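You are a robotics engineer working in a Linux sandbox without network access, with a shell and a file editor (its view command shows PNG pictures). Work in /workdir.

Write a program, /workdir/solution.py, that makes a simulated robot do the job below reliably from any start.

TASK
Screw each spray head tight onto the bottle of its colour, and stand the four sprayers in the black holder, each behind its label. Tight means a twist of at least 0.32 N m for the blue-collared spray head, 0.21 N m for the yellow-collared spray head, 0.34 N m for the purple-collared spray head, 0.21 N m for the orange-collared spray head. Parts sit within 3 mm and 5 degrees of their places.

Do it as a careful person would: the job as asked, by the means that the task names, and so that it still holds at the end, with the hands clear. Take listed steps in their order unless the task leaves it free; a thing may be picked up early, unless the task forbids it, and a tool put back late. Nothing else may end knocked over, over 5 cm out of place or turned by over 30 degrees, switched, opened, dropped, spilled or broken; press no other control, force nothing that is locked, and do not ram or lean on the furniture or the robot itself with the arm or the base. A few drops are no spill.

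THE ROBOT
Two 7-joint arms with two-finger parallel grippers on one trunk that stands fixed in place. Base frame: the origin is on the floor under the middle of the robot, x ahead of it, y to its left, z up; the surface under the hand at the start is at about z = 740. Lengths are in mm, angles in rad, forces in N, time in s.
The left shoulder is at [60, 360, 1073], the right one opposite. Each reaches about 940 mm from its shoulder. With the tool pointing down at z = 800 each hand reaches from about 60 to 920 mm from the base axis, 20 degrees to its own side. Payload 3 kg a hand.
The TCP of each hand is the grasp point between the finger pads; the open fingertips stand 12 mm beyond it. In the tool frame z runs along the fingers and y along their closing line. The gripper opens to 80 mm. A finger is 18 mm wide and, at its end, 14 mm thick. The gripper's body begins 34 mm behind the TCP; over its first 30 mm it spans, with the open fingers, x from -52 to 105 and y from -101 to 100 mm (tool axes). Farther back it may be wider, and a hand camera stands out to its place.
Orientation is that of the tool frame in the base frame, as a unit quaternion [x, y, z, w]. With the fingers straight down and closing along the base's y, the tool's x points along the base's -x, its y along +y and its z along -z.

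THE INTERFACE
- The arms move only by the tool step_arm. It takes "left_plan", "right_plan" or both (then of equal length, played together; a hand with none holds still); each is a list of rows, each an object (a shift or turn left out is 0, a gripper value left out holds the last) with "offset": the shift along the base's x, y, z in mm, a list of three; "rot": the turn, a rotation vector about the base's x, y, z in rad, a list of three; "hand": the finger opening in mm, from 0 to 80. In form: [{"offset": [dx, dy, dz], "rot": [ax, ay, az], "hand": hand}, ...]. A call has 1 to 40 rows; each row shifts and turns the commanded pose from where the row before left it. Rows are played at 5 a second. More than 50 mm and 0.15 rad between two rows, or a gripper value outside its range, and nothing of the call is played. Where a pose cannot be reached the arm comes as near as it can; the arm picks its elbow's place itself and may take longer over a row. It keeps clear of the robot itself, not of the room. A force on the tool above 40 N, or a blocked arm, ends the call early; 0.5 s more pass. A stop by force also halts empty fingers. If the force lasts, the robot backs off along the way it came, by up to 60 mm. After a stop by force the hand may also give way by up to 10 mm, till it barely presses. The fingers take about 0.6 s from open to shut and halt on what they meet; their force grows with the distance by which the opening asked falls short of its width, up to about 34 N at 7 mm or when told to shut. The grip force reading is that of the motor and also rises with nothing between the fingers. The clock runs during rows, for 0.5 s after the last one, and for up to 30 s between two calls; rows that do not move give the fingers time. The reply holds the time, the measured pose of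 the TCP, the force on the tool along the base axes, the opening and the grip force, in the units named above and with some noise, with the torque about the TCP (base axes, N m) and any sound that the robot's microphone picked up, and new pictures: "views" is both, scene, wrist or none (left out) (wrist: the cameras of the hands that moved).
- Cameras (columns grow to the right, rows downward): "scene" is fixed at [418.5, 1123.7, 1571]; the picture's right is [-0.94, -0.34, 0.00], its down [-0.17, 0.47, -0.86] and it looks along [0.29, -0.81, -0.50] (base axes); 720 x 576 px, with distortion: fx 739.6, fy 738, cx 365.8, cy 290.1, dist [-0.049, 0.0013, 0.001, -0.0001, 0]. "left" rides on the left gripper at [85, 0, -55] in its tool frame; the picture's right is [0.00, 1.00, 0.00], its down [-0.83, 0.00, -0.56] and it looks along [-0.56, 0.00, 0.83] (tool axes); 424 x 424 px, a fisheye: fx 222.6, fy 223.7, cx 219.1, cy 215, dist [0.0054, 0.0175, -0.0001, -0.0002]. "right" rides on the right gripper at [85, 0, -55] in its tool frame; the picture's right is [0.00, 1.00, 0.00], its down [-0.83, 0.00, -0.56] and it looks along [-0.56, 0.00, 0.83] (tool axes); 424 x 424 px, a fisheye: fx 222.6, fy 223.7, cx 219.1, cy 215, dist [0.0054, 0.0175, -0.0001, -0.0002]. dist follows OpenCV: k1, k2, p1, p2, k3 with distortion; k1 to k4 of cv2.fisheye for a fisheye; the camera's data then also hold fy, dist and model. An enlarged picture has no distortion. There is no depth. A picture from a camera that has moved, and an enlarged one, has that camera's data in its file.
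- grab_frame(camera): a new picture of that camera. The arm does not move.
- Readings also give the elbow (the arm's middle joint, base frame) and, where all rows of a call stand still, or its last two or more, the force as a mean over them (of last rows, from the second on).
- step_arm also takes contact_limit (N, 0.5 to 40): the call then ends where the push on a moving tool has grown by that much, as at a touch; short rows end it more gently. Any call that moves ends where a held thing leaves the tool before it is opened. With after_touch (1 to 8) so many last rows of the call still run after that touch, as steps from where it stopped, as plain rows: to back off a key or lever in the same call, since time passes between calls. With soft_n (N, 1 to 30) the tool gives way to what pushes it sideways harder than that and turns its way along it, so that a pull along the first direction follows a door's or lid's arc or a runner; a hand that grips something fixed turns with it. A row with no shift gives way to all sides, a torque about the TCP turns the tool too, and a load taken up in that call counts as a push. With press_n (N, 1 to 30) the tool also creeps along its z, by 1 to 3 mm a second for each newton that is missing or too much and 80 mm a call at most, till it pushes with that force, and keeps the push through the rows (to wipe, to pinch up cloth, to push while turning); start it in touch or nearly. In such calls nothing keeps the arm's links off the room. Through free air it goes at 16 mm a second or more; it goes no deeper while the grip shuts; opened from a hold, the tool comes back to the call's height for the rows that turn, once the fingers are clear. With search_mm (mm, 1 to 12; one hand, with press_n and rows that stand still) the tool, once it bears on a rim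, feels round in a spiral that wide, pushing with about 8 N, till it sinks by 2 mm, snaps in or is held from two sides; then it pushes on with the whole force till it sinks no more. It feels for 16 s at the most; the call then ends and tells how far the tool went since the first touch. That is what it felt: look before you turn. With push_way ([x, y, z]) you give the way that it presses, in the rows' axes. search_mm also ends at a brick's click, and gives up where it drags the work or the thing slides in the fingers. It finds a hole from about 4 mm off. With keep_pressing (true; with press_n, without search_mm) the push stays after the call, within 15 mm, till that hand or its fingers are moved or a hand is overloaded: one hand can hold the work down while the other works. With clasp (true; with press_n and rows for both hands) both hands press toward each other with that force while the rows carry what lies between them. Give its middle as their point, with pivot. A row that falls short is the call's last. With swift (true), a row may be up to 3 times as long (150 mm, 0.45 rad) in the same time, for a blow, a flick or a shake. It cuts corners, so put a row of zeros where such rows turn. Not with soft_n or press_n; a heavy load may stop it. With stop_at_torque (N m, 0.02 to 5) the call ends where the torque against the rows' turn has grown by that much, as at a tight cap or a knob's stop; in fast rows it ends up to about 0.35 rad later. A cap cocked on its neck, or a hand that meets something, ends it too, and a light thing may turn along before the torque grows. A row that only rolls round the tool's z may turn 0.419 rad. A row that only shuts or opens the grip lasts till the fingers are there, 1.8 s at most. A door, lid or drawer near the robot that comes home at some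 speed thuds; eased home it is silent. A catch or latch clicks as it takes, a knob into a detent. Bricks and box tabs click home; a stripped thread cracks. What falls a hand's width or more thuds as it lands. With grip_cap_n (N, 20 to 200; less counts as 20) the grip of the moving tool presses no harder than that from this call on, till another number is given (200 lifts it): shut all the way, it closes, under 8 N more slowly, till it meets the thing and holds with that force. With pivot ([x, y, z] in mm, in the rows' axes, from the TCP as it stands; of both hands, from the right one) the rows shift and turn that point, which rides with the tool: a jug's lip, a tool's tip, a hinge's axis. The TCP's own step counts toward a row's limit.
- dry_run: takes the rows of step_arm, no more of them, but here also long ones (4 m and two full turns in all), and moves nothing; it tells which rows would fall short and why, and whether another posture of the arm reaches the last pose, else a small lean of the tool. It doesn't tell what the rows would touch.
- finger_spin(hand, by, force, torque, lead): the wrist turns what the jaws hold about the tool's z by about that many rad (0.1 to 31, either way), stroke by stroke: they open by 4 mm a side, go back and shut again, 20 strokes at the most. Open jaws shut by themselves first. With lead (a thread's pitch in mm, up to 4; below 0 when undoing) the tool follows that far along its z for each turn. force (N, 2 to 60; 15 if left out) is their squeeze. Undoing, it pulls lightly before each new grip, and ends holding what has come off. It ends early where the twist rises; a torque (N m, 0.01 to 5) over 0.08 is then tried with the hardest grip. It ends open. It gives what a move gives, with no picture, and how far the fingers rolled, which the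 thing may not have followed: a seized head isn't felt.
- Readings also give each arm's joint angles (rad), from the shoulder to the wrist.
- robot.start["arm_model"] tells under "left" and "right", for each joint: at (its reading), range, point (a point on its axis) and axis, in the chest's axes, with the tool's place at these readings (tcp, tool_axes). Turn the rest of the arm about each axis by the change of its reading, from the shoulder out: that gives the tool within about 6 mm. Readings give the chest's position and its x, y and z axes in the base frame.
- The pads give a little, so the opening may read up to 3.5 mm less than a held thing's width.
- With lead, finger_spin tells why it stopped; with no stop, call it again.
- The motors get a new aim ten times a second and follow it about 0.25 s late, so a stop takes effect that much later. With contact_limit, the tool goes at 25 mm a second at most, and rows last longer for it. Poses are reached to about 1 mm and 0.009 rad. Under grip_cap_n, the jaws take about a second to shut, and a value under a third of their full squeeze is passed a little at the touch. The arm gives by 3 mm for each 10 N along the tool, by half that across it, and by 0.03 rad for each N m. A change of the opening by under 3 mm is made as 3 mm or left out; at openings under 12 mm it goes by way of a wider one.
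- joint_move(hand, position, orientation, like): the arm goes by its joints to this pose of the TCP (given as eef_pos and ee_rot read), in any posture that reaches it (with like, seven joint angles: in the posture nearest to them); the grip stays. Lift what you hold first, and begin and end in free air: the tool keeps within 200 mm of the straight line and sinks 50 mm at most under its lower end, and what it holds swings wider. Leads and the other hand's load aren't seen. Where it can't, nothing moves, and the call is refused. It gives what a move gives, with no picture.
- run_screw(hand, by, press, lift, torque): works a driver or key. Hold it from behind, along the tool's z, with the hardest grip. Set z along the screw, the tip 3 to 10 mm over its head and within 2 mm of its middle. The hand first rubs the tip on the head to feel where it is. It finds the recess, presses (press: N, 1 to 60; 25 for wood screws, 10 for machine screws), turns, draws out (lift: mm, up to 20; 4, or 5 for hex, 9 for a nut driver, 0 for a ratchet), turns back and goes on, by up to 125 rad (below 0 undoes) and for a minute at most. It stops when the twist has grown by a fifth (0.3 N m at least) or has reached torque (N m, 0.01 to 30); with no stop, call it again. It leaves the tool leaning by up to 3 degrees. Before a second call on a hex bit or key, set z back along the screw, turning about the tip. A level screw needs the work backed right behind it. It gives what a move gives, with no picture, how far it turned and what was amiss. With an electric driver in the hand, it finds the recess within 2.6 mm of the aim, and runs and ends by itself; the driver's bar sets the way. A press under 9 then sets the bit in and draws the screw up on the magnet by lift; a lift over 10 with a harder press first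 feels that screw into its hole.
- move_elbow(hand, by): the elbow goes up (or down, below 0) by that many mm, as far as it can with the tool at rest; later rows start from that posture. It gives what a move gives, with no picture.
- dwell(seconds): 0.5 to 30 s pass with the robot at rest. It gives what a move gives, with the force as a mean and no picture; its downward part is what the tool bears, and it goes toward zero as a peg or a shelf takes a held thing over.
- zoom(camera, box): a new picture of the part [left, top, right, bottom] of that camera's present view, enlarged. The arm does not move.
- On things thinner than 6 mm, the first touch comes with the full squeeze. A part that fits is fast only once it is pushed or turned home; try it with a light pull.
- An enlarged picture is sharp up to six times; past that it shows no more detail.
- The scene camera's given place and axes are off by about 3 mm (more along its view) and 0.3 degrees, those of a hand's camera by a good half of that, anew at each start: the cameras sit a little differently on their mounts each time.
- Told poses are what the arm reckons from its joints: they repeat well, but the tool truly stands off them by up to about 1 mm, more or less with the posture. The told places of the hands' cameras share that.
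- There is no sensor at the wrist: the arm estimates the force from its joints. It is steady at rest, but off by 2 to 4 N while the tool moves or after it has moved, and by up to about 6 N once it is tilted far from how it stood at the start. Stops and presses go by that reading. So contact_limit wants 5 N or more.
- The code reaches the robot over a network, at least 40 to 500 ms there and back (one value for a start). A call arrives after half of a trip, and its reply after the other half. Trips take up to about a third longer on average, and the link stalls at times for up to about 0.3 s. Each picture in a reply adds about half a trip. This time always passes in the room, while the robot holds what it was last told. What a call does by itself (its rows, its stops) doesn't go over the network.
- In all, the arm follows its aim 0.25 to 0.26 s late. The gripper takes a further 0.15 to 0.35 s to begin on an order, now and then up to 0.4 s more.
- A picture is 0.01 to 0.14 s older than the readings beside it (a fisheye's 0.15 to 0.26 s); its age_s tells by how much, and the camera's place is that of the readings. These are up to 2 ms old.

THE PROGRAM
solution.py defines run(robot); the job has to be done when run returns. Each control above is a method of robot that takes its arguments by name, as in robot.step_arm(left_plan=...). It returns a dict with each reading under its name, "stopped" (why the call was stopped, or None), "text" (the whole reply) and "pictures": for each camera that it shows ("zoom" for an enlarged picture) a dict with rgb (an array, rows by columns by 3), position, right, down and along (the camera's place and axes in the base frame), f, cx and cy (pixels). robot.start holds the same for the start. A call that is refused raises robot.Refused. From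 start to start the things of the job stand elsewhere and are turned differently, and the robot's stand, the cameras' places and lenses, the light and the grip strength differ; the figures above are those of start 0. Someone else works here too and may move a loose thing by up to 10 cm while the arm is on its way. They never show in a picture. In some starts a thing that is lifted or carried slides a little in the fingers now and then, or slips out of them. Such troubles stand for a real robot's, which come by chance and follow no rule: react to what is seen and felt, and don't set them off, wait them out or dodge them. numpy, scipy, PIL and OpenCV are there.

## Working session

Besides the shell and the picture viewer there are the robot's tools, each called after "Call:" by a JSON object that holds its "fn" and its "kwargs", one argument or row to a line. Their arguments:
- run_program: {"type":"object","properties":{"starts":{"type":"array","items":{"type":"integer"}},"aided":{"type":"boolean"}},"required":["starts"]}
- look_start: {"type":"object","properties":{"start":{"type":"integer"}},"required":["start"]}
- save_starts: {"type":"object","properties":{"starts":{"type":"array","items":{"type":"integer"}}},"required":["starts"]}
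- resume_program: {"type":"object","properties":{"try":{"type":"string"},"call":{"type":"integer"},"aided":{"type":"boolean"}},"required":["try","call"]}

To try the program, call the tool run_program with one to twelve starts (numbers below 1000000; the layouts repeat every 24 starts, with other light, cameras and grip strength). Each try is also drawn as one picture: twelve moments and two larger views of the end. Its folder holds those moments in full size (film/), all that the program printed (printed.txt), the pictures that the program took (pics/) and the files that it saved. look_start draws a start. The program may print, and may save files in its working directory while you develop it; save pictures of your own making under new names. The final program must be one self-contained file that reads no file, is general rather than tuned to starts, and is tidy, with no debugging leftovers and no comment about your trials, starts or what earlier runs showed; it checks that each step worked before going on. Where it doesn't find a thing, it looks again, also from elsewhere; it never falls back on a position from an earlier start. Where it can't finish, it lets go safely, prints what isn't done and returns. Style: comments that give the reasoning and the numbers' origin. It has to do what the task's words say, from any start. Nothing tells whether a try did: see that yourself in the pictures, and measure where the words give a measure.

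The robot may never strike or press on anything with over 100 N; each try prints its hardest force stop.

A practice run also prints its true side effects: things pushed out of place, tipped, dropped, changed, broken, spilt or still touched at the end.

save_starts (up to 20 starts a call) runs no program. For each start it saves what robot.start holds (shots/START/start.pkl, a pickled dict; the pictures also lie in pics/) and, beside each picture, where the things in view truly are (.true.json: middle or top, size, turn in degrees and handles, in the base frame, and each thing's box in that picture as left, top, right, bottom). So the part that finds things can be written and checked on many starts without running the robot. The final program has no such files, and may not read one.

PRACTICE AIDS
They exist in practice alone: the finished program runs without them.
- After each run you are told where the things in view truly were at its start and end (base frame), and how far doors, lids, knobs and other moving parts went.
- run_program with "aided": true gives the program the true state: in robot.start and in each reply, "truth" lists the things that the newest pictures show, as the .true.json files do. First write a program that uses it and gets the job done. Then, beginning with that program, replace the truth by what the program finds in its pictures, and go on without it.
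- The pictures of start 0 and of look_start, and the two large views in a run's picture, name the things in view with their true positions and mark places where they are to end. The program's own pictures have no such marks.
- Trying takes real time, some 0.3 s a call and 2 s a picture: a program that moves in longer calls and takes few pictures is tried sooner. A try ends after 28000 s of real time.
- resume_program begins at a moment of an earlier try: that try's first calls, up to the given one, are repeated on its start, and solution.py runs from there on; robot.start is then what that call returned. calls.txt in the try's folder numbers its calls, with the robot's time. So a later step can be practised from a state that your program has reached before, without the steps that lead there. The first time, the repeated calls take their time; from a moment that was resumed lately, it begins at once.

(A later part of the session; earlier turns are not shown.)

Call:
{"fn": "run_program", "kwargs": {
  "starts": [168,169,170,171,172,173,174,175,176,177,178,179]
}}

```text
start 168: the program ran to its end; ended at 1142 s after 654 calls; force stops 0; side effects: none; picture: runs/051_start168/film.png
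truly, at the start (base frame, mm): blue bottle middle [719.0, 344.0, 809.0], turned -91.0 degrees; yellow bottle middle [639.0, 199.0, 811.0], turned -109.0 degrees; purple bottle middle [864.0, 354.0, 809.0], turned -83.0 degrees; orange bottle middle [545.0, 344.0, 811.0], turned -61.0 degrees; blue-collared spray head middle [813.0, -235.0, 839.0], turned -90.0 degrees; yellow-collared spray head middle [603.0, -235.0, 839.0], turned -90.0 degrees; purple-collared spray head middle [673.0, -235.0, 839.0], turned -90.0 degrees; orange-collared spray head middle [743.0, -235.0, 839.0], turned -90.0 degrees; price ticket middle [593.0, -660.0, 767.0], turned -90.0 degrees; price ticket middle [593.0, -585.0, 767.0], turned -90.0 degrees; price ticket middle [593.0, -735.0, 767.0], turned -90.0 degrees; punched back panel middle [699.0, -660.0, 821.0], turned -90.0 degrees; header sign middle [653.0, -660.0, 775.0], turned -90.0 degrees; lane divider middle [648.0, -525.0, 775.0], turned -90.0 degrees; slotted block middle [648.0, -660.0, 749.0], turned -90.0 degrees; folded teal t-shirt middle [568.0, 678.0, 788.0], turned -90.0 degrees
truly, at the end (base frame, mm): blue bottle middle [768.0, 213.0, 813.0], turned -115.0 degrees; yellow bottle middle [768.0, 113.0, 815.0], turned -121.0 degrees; purple bottle middle [767.0, 13.0, 813.0], turned -110.0 degrees; orange bottle middle [768.0, -87.0, 815.0], turned -99.0 degrees; blue-collared spray head middle [785.0, 214.0, 843.0], turned -179.0 degrees; yellow-collared spray head middle [785.0, 113.0, 846.0], turned -179.0 degrees; purple-collared spray head middle [784.0, 13.0, 843.0], turned -179.0 degrees; orange-collared spray head middle [785.0, -87.0, 846.0], turned 179.0 degrees; orange trigger middle [813.0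, -88.0, 892.0], turned to -0.0 degrees (shut 0.0, open 20.0); blue trigger middle [813.0, 214.0, 889.0], turned to -0.0 degrees (shut 0.0, open 20.0); yellow trigger middle [814.0, 114.0, 892.0], turned to -0.0 degrees (shut 0.0, open 20.0); purple trigger middle [813.0, 13.0, 889.0], turned to -0.0 degrees (shut 0.0, open 20.0)
truly, parts that move: yellow trigger turns from 0 (shut) to 20 (open) degrees: -0 at the start, -0 to -0 on the way, -0 at the end; purple trigger turns from 0 (shut) to 20 (open) degrees: -0 at the start, -0 to -0 on the way, -0 at the end; orange trigger turns from 0 (shut) to 20 (open) degrees: -0 at the start, -0 to -0 on the way, -0 at the end; blue trigger turns from 0 (shut) to 20 (open) degrees: -0 at the start, -0 to -0 on the way, -0 at the end

start 169: the program ran to its end; ended at 1303 s after 706 calls; force stops 0; side effects: none; picture: runs/051_start169/film.png
truly, at the start (base frame, mm): blue bottle middle [650.0, 69.0, 809.0], turned -92.0 degrees; yellow bottle middle [549.0, -109.0, 811.0], turned -110.0 degrees; purple bottle middle [845.0, -19.0, 809.0], turned -108.0 degrees; orange bottle middle [524.0, 35.0, 811.0], turned -85.0 degrees; blue-collared spray head middle [767.0, -468.0, 760.0], turned -65.0 degrees; yellow-collared spray head middle [553.0, -535.0, 839.0], turned -90.0 degrees; purple-collared spray head middle [623.0, -535.0, 839.0], turned -90.0 degrees; orange-collared spray head middle [693.0, -535.0, 839.0], turned -90.0 degrees; yellow trigger middle [553.0, -507.0, 885.0], turned to -0.0 degrees (shut 0.0, open 20.0); purple trigger middle [623.0, -507.0, 885.0], turned to -0.0 degrees (shut 0.0, open 20.0); orange trigger middle [693.0, -507.0, 885.0], turned to -0.0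 degrees (shut 0.0, open 20.0); blue trigger middle [714.0, -462.0, 752.0], turned to -0.0 degrees (shut 0.0, open 20.0); folded teal t-shirt middle [518.0, 378.0, 788.0], turned -90.0 degrees; folded teal t-shirt middle [517.0, 373.0, 769.0], turned -89.0 degrees
truly, at the end (base frame, mm): blue bottle middle [717.0, -87.0, 813.0], turned -151.0 degrees; yellow bottle middle [719.0, -187.0, 815.0], turned -137.0 degrees; purple bottle middle [717.0, -287.0, 813.0], turned -159.0 degrees; orange bottle middle [718.0, -387.0, 815.0], turned -123.0 degrees; blue-collared spray head middle [734.0, -87.0, 843.0], turned 180.0 degrees; yellow-collared spray head middle [736.0, -188.0, 846.0], turned 180.0 degrees; purple-collared spray head middle [734.0, -287.0, 843.0], turned 180.0 degrees; orange-collared spray head middle [735.0, -387.0, 846.0], turned 180.0 degrees; orange trigger middle [764.0, -387.0, 892.0], turned to -0.0 degrees (shut 0.0, open 20.0); blue trigger middle [763.0, -87.0, 889.0], turned to -0.0 degrees (shut 0.0, open 20.0); yellow trigger middle [764.0, -188.0, 892.0], turned to -0.0 degrees (shut 0.0, open 20.0); purple trigger middle [763.0, -288.0, 889.0], turned to -0.0 degrees (shut 0.0, open 20.0)
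truly, parts that move: yellow trigger turns from 0 (shut) to 20 (open) degrees: -0 at the start, -0 to -0 on the way, -0 at the end; purple trigger turns from 0 (shut) to 20 (open) degrees: -0 at the start, -0 to -0 on the way, -0 at the end; orange trigger turns from 0 (shut) to 20 (open) degrees: -0 at the start, -0 to -0 on the way, -0 at the end; blue trigger turns from 0 (shut) to 20 (open) degrees: -0 at the start, -0 to -0 on the way, -0 at the end

start 170: the program ran to its end; ended at 1392 s after 658 calls; force stops 0; side effects: none; picture: runs/051_start170/film.png
truly, at the start (base frame, mm): blue bottle middle [612.0, 102.0, 809.0], turned -108.0 degrees; yellow bottle middle [503.0, -117.0, 811.0], turned -83.0 degrees; purple bottle middle [835.0, 56.0, 809.0], turned -72.0 degrees; orange bottle middle [428.0, 51.0, 811.0], turned -95.0 degrees; blue-collared spray head middle [713.0, -485.0, 839.0], turned -90.0 degrees; yellow-collared spray head middle [503.0, -485.0, 839.0], turned -90.0 degrees; purple-collared spray head middle [574.0, -451.0, 766.0], turned 91.0 degrees; orange-collared spray head middle [643.0, -485.0, 839.0], turned -90.0 degrees; yellow trigger middle [503.0, -457.0, 885.0], turned to -0.0 degrees (shut 0.0, open 20.0); orange trigger middle [643.0, -457.0, 885.0], turned to -0.0 degrees (shut 0.0, open 20.0); blue trigger middle [713.0, -457.0, 885.0], turned to -0.0 degrees (shut 0.0, open 20.0); purple trigger middle [620.0, -479.0, 760.0], turned to -0.0 degrees (shut 0.0, open 20.0)
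truly, at the end (base frame, mm): blue bottle middle [667.0, -37.0, 813.0], turned -146.0 degrees; yellow bottle middle [668.0, -137.0, 815.0], turned 89.0 degrees; purple bottle middle [668.0, -237.0, 813.0], turned -114.0 degrees; orange bottle middle [668.0, -338.0, 815.0], turned -104.0 degrees; blue-collared spray head middle [684.0, -37.0, 843.0], turned 179.0 degrees; yellow-collared spray head middle [685.0, -137.0, 846.0], turned 180.0 degrees; purple-collared spray head middle [685.0, -237.0, 843.0], turned 179.0 degrees; orange-collared spray head middle [685.0, -338.0, 846.0], turned 179.0 degrees; orange trigger middle [713.0, -339.0, 892.0], turned to -0.0 degrees (shut 0.0, open 20.0); blue trigger middle [712.0, -38.0, 889.0], turned to -0.0 degrees (shut 0.0, open 20.0); yellow trigger middle [714.0, -137.0, 892.0], turned to -0.0 degrees (shut 0.0, open 20.0); purple trigger middle [713.0, -237.0, 889.0], turned to -0.0 degrees (shut 0.0, open 20.0)
truly, parts that move: yellow trigger turns from 0 (shut) to 20 (open) degrees: -0 at the start, -0 to -0 on the way, -0 at the end; orange trigger turns from 0 (shut) to 20 (open) degrees: -0 at the start, -0 to -0 on the way, -0 at the end; blue trigger turns from 0 (shut) to 20 (open) degrees: -0 at the start, -0 to -0 on the way, -0 at the end; purple trigger turns from 0 (shut) to 20 (open) degrees: -0 at the start, -0 to -0 on the way, -0 at the end

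start 171: the program ran to its end; ended at 1202 s after 682 calls; force stops 0; side effects: none; picture: runs/051_start171/film.png
truly, at the start (base frame, mm): blue bottle middle [714.0, 294.0, 809.0], turned -97.0 degrees; yellow bottle middle [543.0, 99.0, 811.0], turned -127.0 degrees; purple bottle middle [937.0, 274.0, 809.0], turned -45.0 degrees; orange bottle middle [593.0, 265.0, 811.0], turned 175.0 degrees; blue-collared spray head middle [813.0, -285.0, 839.0], turned -90.0 degrees; yellow-collared spray head middle [603.0, -285.0, 839.0], turned -90.0 degrees; purple-collared spray head middle [673.0, -285.0, 839.0], turned -90.0 degrees; orange-collared spray head middle [743.0, -285.0, 839.0], turned -90.0 degrees; yellow trigger middle [603.0, -257.0, 885.0], turned to -0.0 degrees (shut 0.0, open 20.0); purple trigger middle [673.0, -257.0, 885.0], turned to -0.0 degrees (shut 0.0, open 20.0); orange trigger middle [743.0, -257.0, 885.0], turned to -0.0 degrees (shut 0.0, open 20.0); blue trigger middle [813.0, -257.0, 885.0], turned to -0.0 degrees (shut 0.0, open 20.0)
truly, at the end (base frame, mm): blue bottle middle [767.0, 163.0, 813.0], turned -127.0 degrees; yellow bottle middle [768.0, 63.0, 815.0], turned -137.0 degrees; purple bottle middle [769.0, -37.0, 813.0], turned -144.0 degrees; orange bottle middle [768.0, -138.0, 815.0], turned 139.0 degrees; blue-collared spray head middle [784.0, 164.0, 843.0], turned -179.0 degrees; yellow-collared spray head middle [785.0, 64.0, 846.0], turned -179.0 degrees; purple-collared spray head middle [786.0, -36.0, 843.0], turned -179.0 degrees; orange-collared spray head middle [785.0, -138.0, 846.0], turned 179.0 degrees; orange trigger middle [813.0, -138.0, 892.0], turned to -0.0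 degrees (shut 0.0, open 20.0); blue trigger middle [812.0, 164.0, 889.0], turned to -0.0 degrees (shut 0.0, open 20.0); yellow trigger middle [814.0, 64.0, 892.0], turned to -0.0 degrees (shut 0.0, open 20.0); purple trigger middle [814.0, -36.0, 889.0], turned to -0.0 degrees (shut 0.0, open 20.0)
truly, parts that move: yellow trigger turns from 0 (shut) to 20 (open) degrees: -0 at the start, -0 to -0 on the way, -0 at the end; purple trigger turns from 0 (shut) to 20 (open) degrees: -0 at the start, -0 to -0 on the way, -0 at the end; orange trigger turns from 0 (shut) to 20 (open) degrees: -0 at the start, -0 to -0 on the way, -0 at the end; blue trigger turns from 0 (shut) to 20 (open) degrees: -0 at the start, -0 to -0 on the way, -0 at the end

start 172: the program ran to its end; ended at 1123 s after 685 calls; force stops 0; side effects: none; picture: runs/051_start172/film.png
truly, at the start (base frame, mm): blue bottle middle [680.0, 291.0, 809.0], turned -97.0 degrees; yellow bottle middle [544.0, 162.0, 811.0], turned -122.0 degrees; purple bottle middle [866.0, 230.0, 809.0], turned -156.0 degrees; orange bottle middle [557.0, 296.0, 811.0], turned -87.0 degrees; blue-collared spray head middle [813.0, -285.0, 839.0], turned -90.0 degrees; yellow-collared spray head middle [603.0, -285.0, 839.0], turned -90.0 degrees; purple-collared spray head middle [673.0, -285.0, 839.0], turned -90.0 degrees; orange-collared spray head middle [743.0, -285.0, 839.0], turned -90.0 degrees; yellow trigger middle [603.0, -257.0, 885.0], turned to -0.0 degrees (shut 0.0, open 20.0); purple trigger middle [673.0, -257.0, 885.0], turned to -0.0 degrees (shut 0.0, open 20.0); orange trigger middle [743.0, -257.0, 885.0], turned to -0.0 degrees (shut 0.0, open 20.0);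 blue trigger middle [813.0, -257.0, 885.0], turned to -0.0 degrees (shut 0.0, open 20.0)
truly, at the end (base frame, mm): blue bottle middle [768.0, 163.0, 813.0], turned -145.0 degrees; yellow bottle middle [768.0, 62.0, 815.0], turned -126.0 degrees; purple bottle middle [767.0, -37.0, 813.0], turned 161.0 degrees; orange bottle middle [768.0, -138.0, 815.0], turned -129.0 degrees; blue-collared spray head middle [785.0, 163.0, 843.0], turned -180.0 degrees; yellow-collared spray head middle [785.0, 62.0, 846.0], turned -179.0 degrees; purple-collared spray head middle [784.0, -37.0, 843.0], turned -179.0 degrees; orange-collared spray head middle [785.0, -138.0, 846.0], turned 180.0 degrees; orange trigger middle [813.0, -138.0, 892.0], turned to -0.0 degrees (shut 0.0, open 20.0); blue trigger middle [814.0, 163.0, 889.0], turned to -0.0 degrees (shut 0.0, open 20.0); yellow trigger middle [814.0, 62.0, 892.0], turned to -0.0 degrees (shut 0.0, open 20.0); purple trigger middle [813.0, -36.0, 889.0], turned to -0.0 degrees (shut 0.0, open 20.0)
truly, parts that move: yellow trigger turns from 0 (shut) to 20 (open) degrees: -0 at the start, -0 to -0 on the way, -0 at the end; purple trigger turns from 0 (shut) to 20 (open) degrees: -0 at the start, -0 to -0 on the way, -0 at the end; orange trigger turns from 0 (shut) to 20 (open) degrees: -0 at the start, -0 to -0 on the way, -0 at the end; blue trigger turns from 0 (shut) to 20 (open) degrees: -0 at the start, -0 to -0 on the way, -0 at the end

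start 173: the program ran to its end; ended at 1290 s after 702 calls; force stops 0; side effects: none; picture: runs/051_start173/film.png
truly, at the start (base frame, mm): blue bottle middle [703.0, 307.0, 809.0], turned -92.0 degrees; yellow bottle middle [612.0, 28.0, 811.0], turned 72.0 degrees; purple bottle middle [931.0, 195.0, 809.0], turned -117.0 degrees; orange bottle middle [582.0, 195.0, 811.0], turned -66.0 degrees; blue-collared spray head middle [813.0, -285.0, 839.0], turned -90.0 degrees; yellow-collared spray head middle [603.0, -285.0, 839.0], turned -90.0 degrees; purple-collared spray head middle [673.0, -285.0, 839.0], turned -90.0 degrees; orange-collared spray head middle [743.0, -285.0, 839.0], turned -90.0 degrees; yellow trigger middle [603.0, -257.0, 885.0], turned to -0.0 degrees (shut 0.0, open 20.0); purple trigger middle [673.0, -257.0, 885.0], turned to -0.0 degrees (shut 0.0, open 20.0); orange trigger middle [743.0, -257.0, 885.0], turned to -0.0 degrees (shut 0.0, open 20.0); blue trigger middle [813.0, -257.0, 885.0], turned to -0.0 degrees (shut 0.0, open 20.0); lane divider middle [648.0, -575.0, 775.0], turned -90.0 degrees
truly, at the end (base frame, mm): blue bottle middle [768.0, 163.0, 813.0], turned -120.0 degrees; yellow bottle middle [768.0, 64.0, 815.0], turned 69.0 degrees; purple bottle middle [768.0, -38.0, 813.0], turned 149.0 degrees; orange bottle middle [768.0, -137.0, 815.0], turned -78.0 degrees; blue-collared spray head middle [785.0, 163.0, 843.0], turned 180.0 degrees; yellow-collared spray head middle [785.0, 64.0, 846.0], turned -179.0 degrees; purple-collared spray head middle [785.0, -38.0, 843.0], turned -180.0 degrees; orange-collared spray head middle [786.0, -138.0, 846.0], turned 180.0 degrees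; orange trigger middle [814.0, -138.0, 892.0], turned to -0.0 degrees (shut 0.0, open 20.0); blue trigger middle [814.0, 163.0, 889.0], turned to -0.0 degrees (shut 0.0, open 20.0); yellow trigger middle [814.0, 64.0, 892.0], turned to -0.0 degrees (shut 0.0, open 20.0); purple trigger middle [814.0, -38.0, 889.0], turned to -0.0 degrees (shut 0.0, open 20.0)
truly, parts that move: yellow trigger turns from 0 (shut) to 20 (open) degrees: -0 at the start, -0 to -0 on the way, -0 at the end; purple trigger turns from 0 (shut) to 20 (open) degrees: -0 at the start, -0 to -0 on the way, -0 at the end; orange trigger turns from 0 (shut) to 20 (open) degrees: -0 at the start, -0 to -0 on the way, -0 at the end; blue trigger turns from 0 (shut) to 20 (open) degrees: -0 at the start, -0 to -0 on the way, -0 at the end

start 174: the program ran to its end; ended at 1210 s after 664 calls; force stops 0; side effects: none; picture: runs/051_start174/film.png
truly, at the start (base frame, mm): blue bottle middle [617.0, 81.0, 809.0], turned -81.0 degrees; yellow bottle middle [482.0, -30.0, 811.0], turned -97.0 degrees; purple bottle middle [834.0, 55.0, 809.0], turned -53.0 degrees; orange bottle middle [475.0, 104.0, 811.0], turned -23.0 degrees; blue-collared spray head middle [713.0, -485.0, 839.0], turned -90.0 degrees; yellow-collared spray head middle [503.0, -485.0, 839.0], turned -90.0 degrees; purple-collared spray head middle [573.0, -485.0, 839.0], turned -90.0 degrees; orange-collared spray head middle [643.0, -485.0, 839.0], turned -90.0 degrees; yellow trigger middle [503.0, -457.0, 885.0], turned to -0.0 degrees (shut 0.0, open 20.0); purple trigger middle [573.0, -457.0, 885.0], turned to -0.0 degrees (shut 0.0, open 20.0); orange trigger middle [643.0, -457.0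, 885.0], turned to -0.0 degrees (shut 0.0, open 20.0); blue trigger middle [713.0, -457.0, 885.0], turned to -0.0 degrees (shut 0.0, open 20.0)
truly, at the end (base frame, mm): blue bottle middle [668.0, -36.0, 813.0], turned 111.0 degrees; yellow bottle middle [669.0, -136.0, 815.0], turned 45.0 degrees; purple bottle middle [668.0, -237.0, 813.0], turned 81.0 degrees; orange bottle middle [668.0, -337.0, 815.0], turned 110.0 degrees; blue-collared spray head middle [685.0, -37.0, 843.0], turned 179.0 degrees; yellow-collared spray head middle [686.0, -136.0, 846.0], turned 179.0 degrees; purple-collared spray head middle [685.0, -237.0, 843.0], turned 180.0 degrees; orange-collared spray head middle [685.0, -337.0, 846.0], turned -180.0 degrees; orange trigger middle [713.0, -337.0, 892.0], turned to -0.0 degrees (shut 0.0, open 20.0); blue trigger middle [713.0, -37.0, 889.0], turned to -0.0 degrees (shut 0.0, open 20.0); yellow trigger middle [714.0, -137.0, 892.0], turned to -0.0 degrees (shut 0.0, open 20.0); purple trigger middle [713.0, -237.0, 889.0], turned to -0.0 degrees (shut 0.0, open 20.0)
truly, parts that move: yellow trigger turns from 0 (shut) to 20 (open) degrees: -0 at the start, -0 to -0 on the way, -0 at the end; purple trigger turns from 0 (shut) to 20 (open) degrees: -0 at the start, -0 to -0 on the way, -0 at the end; orange trigger turns from 0 (shut) to 20 (open) degrees: -0 at the start, -0 to -0 on the way, -0 at the end; blue trigger turns from 0 (shut) to 20 (open) degrees: -0 at the start, -0 to -0 on the way, -0 at the end

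start 175: the program ran to its end; ended at 1409 s after 709 calls; force stops 0; side effects: none; picture: runs/051_start175/film.png
truly, at the start (base frame, mm): blue bottle middle [714.0, 259.0, 809.0], turned -88.0 degrees; yellow bottle middle [535.0, -8.0, 811.0], turned -104.0 degrees; purple bottle middle [929.0, 132.0, 809.0], turned -170.0 degrees; orange bottle middle [595.0, 159.0, 811.0], turned -125.0 degrees; blue-collared spray head middle [813.0, -335.0, 839.0], turned -90.0 degrees; yellow-collared spray head middle [603.0, -335.0, 839.0], turned -90.0 degrees; purple-collared spray head middle [673.0, -335.0, 839.0], turned -90.0 degrees; orange-collared spray head middle [743.0, -335.0, 839.0], turned -90.0 degrees; price ticket middle [593.0, -685.0, 767.0], turned -90.0 degrees; price ticket middle [593.0, -760.0, 767.0], turned -90.0 degrees; price ticket middle [593.0, -835.0, 767.0], turned -90.0 degrees
truly, at the end (base frame, mm): blue bottle middle [767.0, 114.0, 813.0], turned -110.0 degrees; yellow bottle middle [768.0, 13.0, 815.0], turned -127.0 degrees; purple bottle middle [768.0, -88.0, 813.0], turned 75.0 degrees; orange bottle middle [768.0, -187.0, 815.0], turned -164.0 degrees; blue-collared spray head middle [784.0, 114.0, 843.0], turned 180.0 degrees; yellow-collared spray head middle [786.0, 13.0, 846.0], turned -179.0 degrees; purple-collared spray head middle [785.0, -88.0, 843.0], turned -180.0 degrees; orange-collared spray head middle [785.0, -187.0, 846.0], turned 179.0 degrees; orange trigger middle [814.0, -188.0, 892.0], turned to -0.0 degrees (shut 0.0, open 20.0); blue trigger middle [813.0, 113.0, 889.0], turned to -0.0 degrees (shut 0.0, open 20.0); yellow trigger middle [814.0, 14.0, 892.0],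 turned to -0.0 degrees (shut 0.0, open 20.0); purple trigger middle [813.0, -88.0, 889.0], turned to -0.0 degrees (shut 0.0, open 20.0)
truly, parts that move: yellow trigger turns from 0 (shut) to 20 (open) degrees: -0 at the start, -0 to -0 on the way, -0 at the end; purple trigger turns from 0 (shut) to 20 (open) degrees: -0 at the start, -0 to -0 on the way, -0 at the end; orange trigger turns from 0 (shut) to 20 (open) degrees: -0 at the start, -0 to -0 on the way, -0 at the end; blue trigger turns from 0 (shut) to 20 (open) degrees: -0 at the start, -0 to -0 on the way, -0 at the end

start 176: the program ran to its end; ended at 1261 s after 690 calls; force stops 0; side effects: none; picture: runs/051_start176/film.png
truly, at the start (base frame, mm): blue bottle middle [715.0, 387.0, 809.0], turned -83.0 degrees; yellow bottle middle [611.0, 142.0, 811.0], turned 51.0 degrees; purple bottle middle [919.0, 300.0, 809.0], turned -45.0 degrees; orange bottle middle [582.0, 324.0, 811.0], turned 146.0 degrees; blue-collared spray head middle [853.0, -166.0, 766.0], turned -142.0 degrees; yellow-collared spray head middle [603.0, -185.0, 839.0], turned -90.0 degrees; purple-collared spray head middle [673.0, -185.0, 839.0], turned -90.0 degrees; orange-collared spray head middle [743.0, -185.0, 839.0], turned -90.0 degrees; yellow trigger middle [603.0, -157.0, 885.0], turned to -0.0 degrees (shut 0.0, open 20.0); purple trigger middle [673.0, -157.0, 885.0], turned to -0.0 degrees (shut 0.0, open 20.0); orange trigger middle [743.0, -157.0, 885.0], turned to -0.0 degrees (shut 0.0, open 20.0); blue trigger middle [848.0, -112.0, 760.0], turned to -0.0 degrees (shut 0.0, open 20.0)
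truly, at the end (base frame, mm): blue bottle middle [766.0, 264.0, 813.0], turned 1.0 degrees; yellow bottle middle [768.0, 163.0, 815.0], turned 25.0 degrees; purple bottle middle [768.0, 63.0, 813.0], turned -174.0 degrees; orange bottle middle [767.0, -38.0, 815.0], turned 116.0 degrees; blue-collared spray head middle [784.0, 264.0, 843.0], turned -180.0 degrees; yellow-collared spray head middle [786.0, 163.0, 846.0], turned -180.0 degrees; purple-collared spray head middle [785.0, 63.0, 843.0], turned 180.0 degrees; orange-collared spray head middle [784.0, -38.0, 846.0], turned -180.0 degrees; orange trigger middle [813.0, -38.0, 892.0], turned to -0.0 degrees (shut 0.0, open 20.0); blue trigger middle [812.0, 264.0, 889.0], turned to -0.0 degrees (shut 0.0, open 20.0); yellow trigger middle [814.0, 163.0, 892.0], turned to -0.0 degrees (shut 0.0, open 20.0); purple trigger middle [814.0, 63.0, 889.0], turned to -0.0 degrees (shut 0.0, open 20.0)
truly, parts that move: yellow trigger turns from 0 (shut) to 20 (open) degrees: -0 at the start, -0 to -0 on the way, -0 at the end; purple trigger turns from 0 (shut) to 20 (open) degrees: -0 at the start, -0 to -0 on the way, -0 at the end; orange trigger turns from 0 (shut) to 20 (open) degrees: -0 at the start, -0 to -0 on the way, -0 at the end; blue trigger turns from 0 (shut) to 20 (open) degrees: -0 at the start, -0 to -0 on the way, -0 at the end
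Looking again: the yellow bottle is not where it was

start 177: the program ran to its end; ended at 1191 s after 673 calls; force stops 0; side effects: none; picture: runs/051_start177/film.png
truly, at the start (base frame, mm): blue bottle middle [706.0, 349.0, 809.0], turned -84.0 degrees; yellow bottle middle [617.0, 138.0, 811.0], turned -100.0 degrees; purple bottle middle [864.0, 339.0, 809.0], turned -80.0 degrees; orange bottle middle [553.0, 348.0, 811.0], turned -34.0 degrees; blue-collared spray head middle [813.0, -235.0, 839.0], turned -90.0 degrees; yellow-collared spray head middle [603.0, -235.0, 839.0], turned -90.0 degrees; purple-collared spray head middle [673.0, -235.0, 839.0], turned -90.0 degrees; orange-collared spray head middle [743.0, -235.0, 839.0], turned -90.0 degrees; purple trigger middle [673.0, -207.0, 885.0], turned to -0.0 degrees (shut 0.0, open 20.0); yellow trigger middle [603.0, -207.0, 885.0], turned to -0.0 degrees (shut 0.0, open 20.0); orange trigger middle [743.0, -207.0, 885.0], turned to -0.0 degrees (shut 0.0, open 20.0); blue trigger middle [813.0, -207.0, 885.0], turned to -0.0 degrees (shut 0.0, open 20.0); lane divider middle [648.0, -525.0, 775.0], turned -90.0 degrees
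truly, at the end (base frame, mm): blue bottle middle [767.0, 214.0, 813.0], turned -129.0 degrees; yellow bottle middle [769.0, 113.0, 815.0], turned -104.0 degrees; purple bottle middle [767.0, 14.0, 813.0], turned -112.0 degrees; orange bottle middle [768.0, -88.0, 815.0], turned -71.0 degrees; blue-collared spray head middle [784.0, 214.0, 843.0], turned 180.0 degrees; yellow-collared spray head middle [786.0, 114.0, 846.0], turned -179.0 degrees; purple-collared spray head middle [785.0, 14.0, 843.0], turned 180.0 degrees; orange-collared spray head middle [785.0, -88.0, 846.0], turned 180.0 degrees; orange trigger middle [813.0, -88.0, 892.0], turned to -0.0 degrees (shut 0.0, open 20.0); blue trigger middle [812.0, 214.0, 889.0], turned to -0.0 degrees (shut 0.0, open 20.0); yellow trigger middle [814.0, 114.0, 892.0], turned to -0.0 degrees (shut 0.0, open 20.0); purple trigger middle [813.0, 14.0, 889.0], turned to -0.0 degrees (shut 0.0, open 20.0)
truly, parts that move: purple trigger turns from 0 (shut) to 20 (open) degrees: -0 at the start, -0 to -0 on the way, -0 at the end; yellow trigger turns from 0 (shut) to 20 (open) degrees: -0 at the start, -0 to -0 on the way, -0 at the end; orange trigger turns from 0 (shut) to 20 (open) degrees: -0 at the start, -0 to -0 on the way, -0 at the end; blue trigger turns from 0 (shut) to 20 (open) degrees: -0 at the start, -0 to -0 on the way, -0 at the end

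start 178: the program ran to its end; ended at 1432 s after 721 calls; force stops 0; side effects: none; picture: runs/051_start178/film.png
truly, at the start (base frame, mm): blue bottle middle [715.0, 301.0, 809.0], turned 3.0 degrees; yellow bottle middle [590.0, 85.0, 811.0], turned 177.0 degrees; purple bottle middle [941.0, 257.0, 809.0], turned -58.0 degrees; orange bottle middle [542.0, 234.0, 811.0], turned -94.0 degrees; blue-collared spray head middle [813.0, -285.0, 839.0], turned -90.0 degrees; yellow-collared spray head middle [616.0, -216.0, 764.0], turned -75.0 degrees; purple-collared spray head middle [673.0, -285.0, 839.0], turned -90.0 degrees; orange-collared spray head middle [743.0, -285.0, 839.0], turned -90.0 degrees; purple trigger middle [673.0, -257.0, 885.0], turned to -0.0 degrees (shut 0.0, open 20.0); orange trigger middle [743.0, -257.0, 885.0], turned to -0.0 degrees (shut 0.0, open 20.0); yellow trigger middle [565.0, -201.0, 755.0], turned to -0.0 degrees (shut 0.0, open 20.0); blue trigger middle [813.0, -257.0, 885.0], turned to -0.0 degrees (shut 0.0, open 20.0)
truly, at the end (base frame, mm): blue bottle middle [767.0, 163.0, 813.0], turned -29.0 degrees; yellow bottle middle [768.0, 63.0, 815.0], turned -83.0 degrees; purple bottle middle [768.0, -37.0, 813.0], turned -158.0 degrees; orange bottle middle [768.0, -138.0, 815.0], turned -118.0 degrees; blue-collared spray head middle [785.0, 163.0, 843.0], turned 180.0 degrees; yellow-collared spray head middle [785.0, 63.0, 846.0], turned -180.0 degrees; purple-collared spray head middle [785.0, -37.0, 843.0], turned -180.0 degrees; orange-collared spray head middle [785.0, -138.0, 846.0], turned 179.0 degrees; orange trigger middle [813.0, -138.0, 892.0], turned to -0.0 degrees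 (shut 0.0, open 20.0); blue trigger middle [813.0, 163.0, 889.0], turned to -0.0 degrees (shut 0.0, open 20.0); yellow trigger middle [814.0, 63.0, 892.0], turned to -0.0 degrees (shut 0.0, open 20.0); purple trigger middle [814.0, -37.0, 889.0], turned to -0.0 degrees (shut 0.0, open 20.0)
truly, parts that move: purple trigger turns from 0 (shut) to 20 (open) degrees: -0 at the start, -0 to -0 on the way, -0 at the end; orange trigger turns from 0 (shut) to 20 (open) degrees: -0 at the start, -0 to -0 on the way, -0 at the end; yellow trigger turns from 0 (shut) to 20 (open) degrees: -0 at the start, -0 to -0 on the way, -0 at the end; blue trigger turns from 0 (shut) to 20 (open) degrees: -0 at the start, -0 to -0 on the way, -0 at the end

start 179: the program ran to its end; ended at 1477 s after 686 calls; force stops 0; side effects: none; picture: runs/051_start179/film.png
truly, at the start (base frame, mm): blue bottle middle [708.0, 310.0, 809.0], turned -88.0 degrees; yellow bottle middle [592.0, 108.0, 811.0], turned 147.0 degrees; purple bottle middle [864.0, 323.0, 809.0], turned -93.0 degrees; orange bottle middle [580.0, 239.0, 811.0], turned -148.0 degrees; blue-collared spray head middle [813.0, -285.0, 839.0], turned -90.0 degrees; yellow-collared spray head middle [594.0, -229.0, 761.0], turned 61.0 degrees; purple-collared spray head middle [673.0, -285.0, 839.0], turned -90.0 degrees; orange-collared spray head middle [743.0, -285.0, 839.0], turned -90.0 degrees; purple trigger middle [673.0, -257.0, 885.0], turned to -0.0 degrees (shut 0.0, open 20.0); orange trigger middle [743.0, -257.0, 885.0], turned to -0.0 degrees (shut 0.0, open 20.0); blue trigger middle [813.0, -257.0, 885.0], turned to -0.0 degrees (shut 0.0, open 20.0); yellow trigger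 middle [620.0, -276.0, 756.0], turned to -0.0 degrees (shut 0.0, open 20.0)
truly, at the end (base frame, mm): blue bottle middle [768.0, 163.0, 813.0], turned -138.0 degrees; yellow bottle middle [767.0, 62.0, 815.0], turned 62.0 degrees; purple bottle middle [767.0, -37.0, 813.0], turned -135.0 degrees; orange bottle middle [769.0, -137.0, 815.0], turned -173.0 degrees; blue-collared spray head middle [785.0, 163.0, 843.0], turned 180.0 degrees; yellow-collared spray head middle [785.0, 62.0, 846.0], turned -180.0 degrees; purple-collared spray head middle [784.0, -37.0, 843.0], turned -179.0 degrees; orange-collared spray head middle [786.0, -137.0, 846.0], turned 179.0 degrees; orange trigger middle [814.0, -137.0, 892.0], turned to -0.0 degrees (shut 0.0, open 20.0); blue trigger middle [814.0, 163.0, 889.0], turned to -0.0 degrees (shut 0.0, open 20.0); yellow trigger middle [813.0, 62.0, 892.0], turned to -0.0 degrees (shut 0.0, open 20.0); purple trigger middle [813.0, -37.0, 889.0], turned to -0.0 degrees (shut 0.0, open 20.0)
truly, parts that move: purple trigger turns from 0 (shut) to 20 (open) degrees: -0 at the start, -0 to -0 on the way, -0 at the end; orange trigger turns from 0 (shut) to 20 (open) degrees: -0 at the start, -0 to -0 on the way, -0 at the end; blue trigger turns from 0 (shut) to 20 (open) degrees: -0 at the start, -0 to -0 on the way, -0 at the end; yellow trigger turns from 0 (shut) to 20 (open) degrees: -0 at the start, -0 to -0 on the way, -0 at the end
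```

```bash
cd /workdir && for d in runs/050_* runs/051_*; do echo "== $d"; cat $d/printed.txt; grep -i -c -E "thud|crack" $d/calls.txt; done; ls runs/051_start176; head -5 runs/051_start176/calls.txt
```

```text
== runs/050_start156
0
== runs/050_start157
0
== runs/050_start158
0
== runs/050_start159
0
== runs/050_start160
0
== runs/050_start161
Looking again: the yellow head slipped out of the right hand
Looking again: the yellow bottle is not where it was
0
== runs/050_start162
0
== runs/050_start163
Looking again: the yellow bottle is not where it was
0
== runs/050_start164
0
== runs/050_start165
Looking again: the orange head slipped out of the right hand
Looking again: the orange head slipped out of the right hand
0
== runs/050_start166
0
== runs/050_start167
0
== runs/051_start168
0
== runs/051_start169
0
== runs/051_start170
0
== runs/051_start171
0
== runs/051_start172
0
== runs/051_start173
0
== runs/051_start174
0
== runs/051_start175
0
== runs/051_start176
Looking again: the yellow bottle is not where it was
0
== runs/051_start177
0
== runs/051_start178
0
== runs/051_start179
0
calls.txt
film
film.png
pics
printed.txt
solution.py
1 0.1 s grab_frame
2 0.4 s grab_frame
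3 0.6 s grab_frame
4 0.8 s grab_frame
5 1.1 s grab_frame
```

View /workdir/runs/051_start176/film.png

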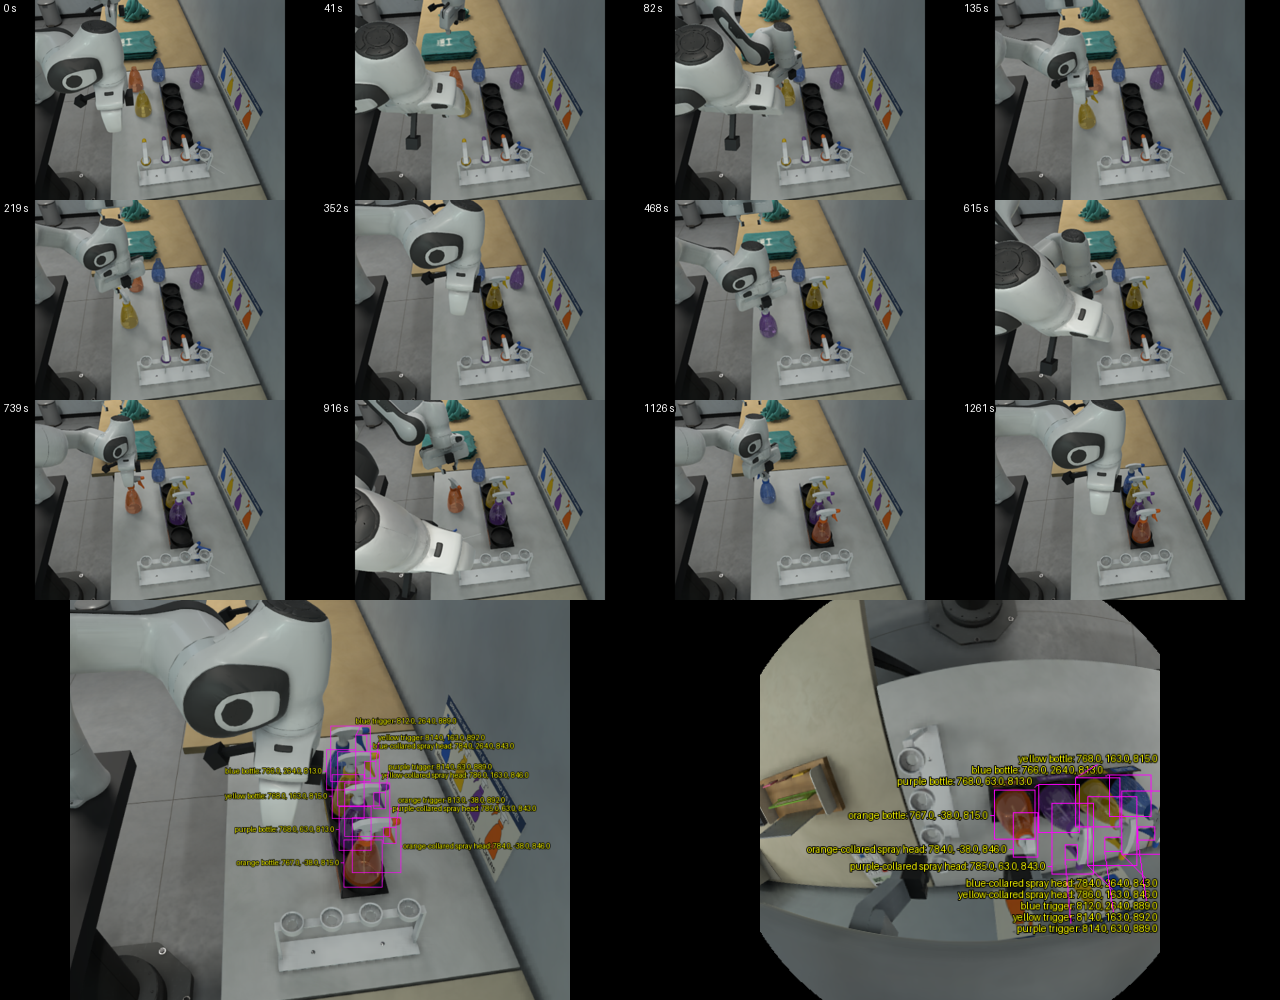

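```bash
cd /workdir && cmp solution.py runs/051_start179/solution.py && cmp solution.py runs/050_start156/solution.py && echo same; grep -n -E "open\(|pickle|imwrite|imread|truth|np\.load|np\.save|/workdir" solution.py; grep -n "print(" solution.py; python3 -m py_compile solution.py && echo compiles
```

```text
same
2211:                print(f"Looking again: {trouble}")
2220:            print(f"Not done: the {colour} sprayer")
compiles
```

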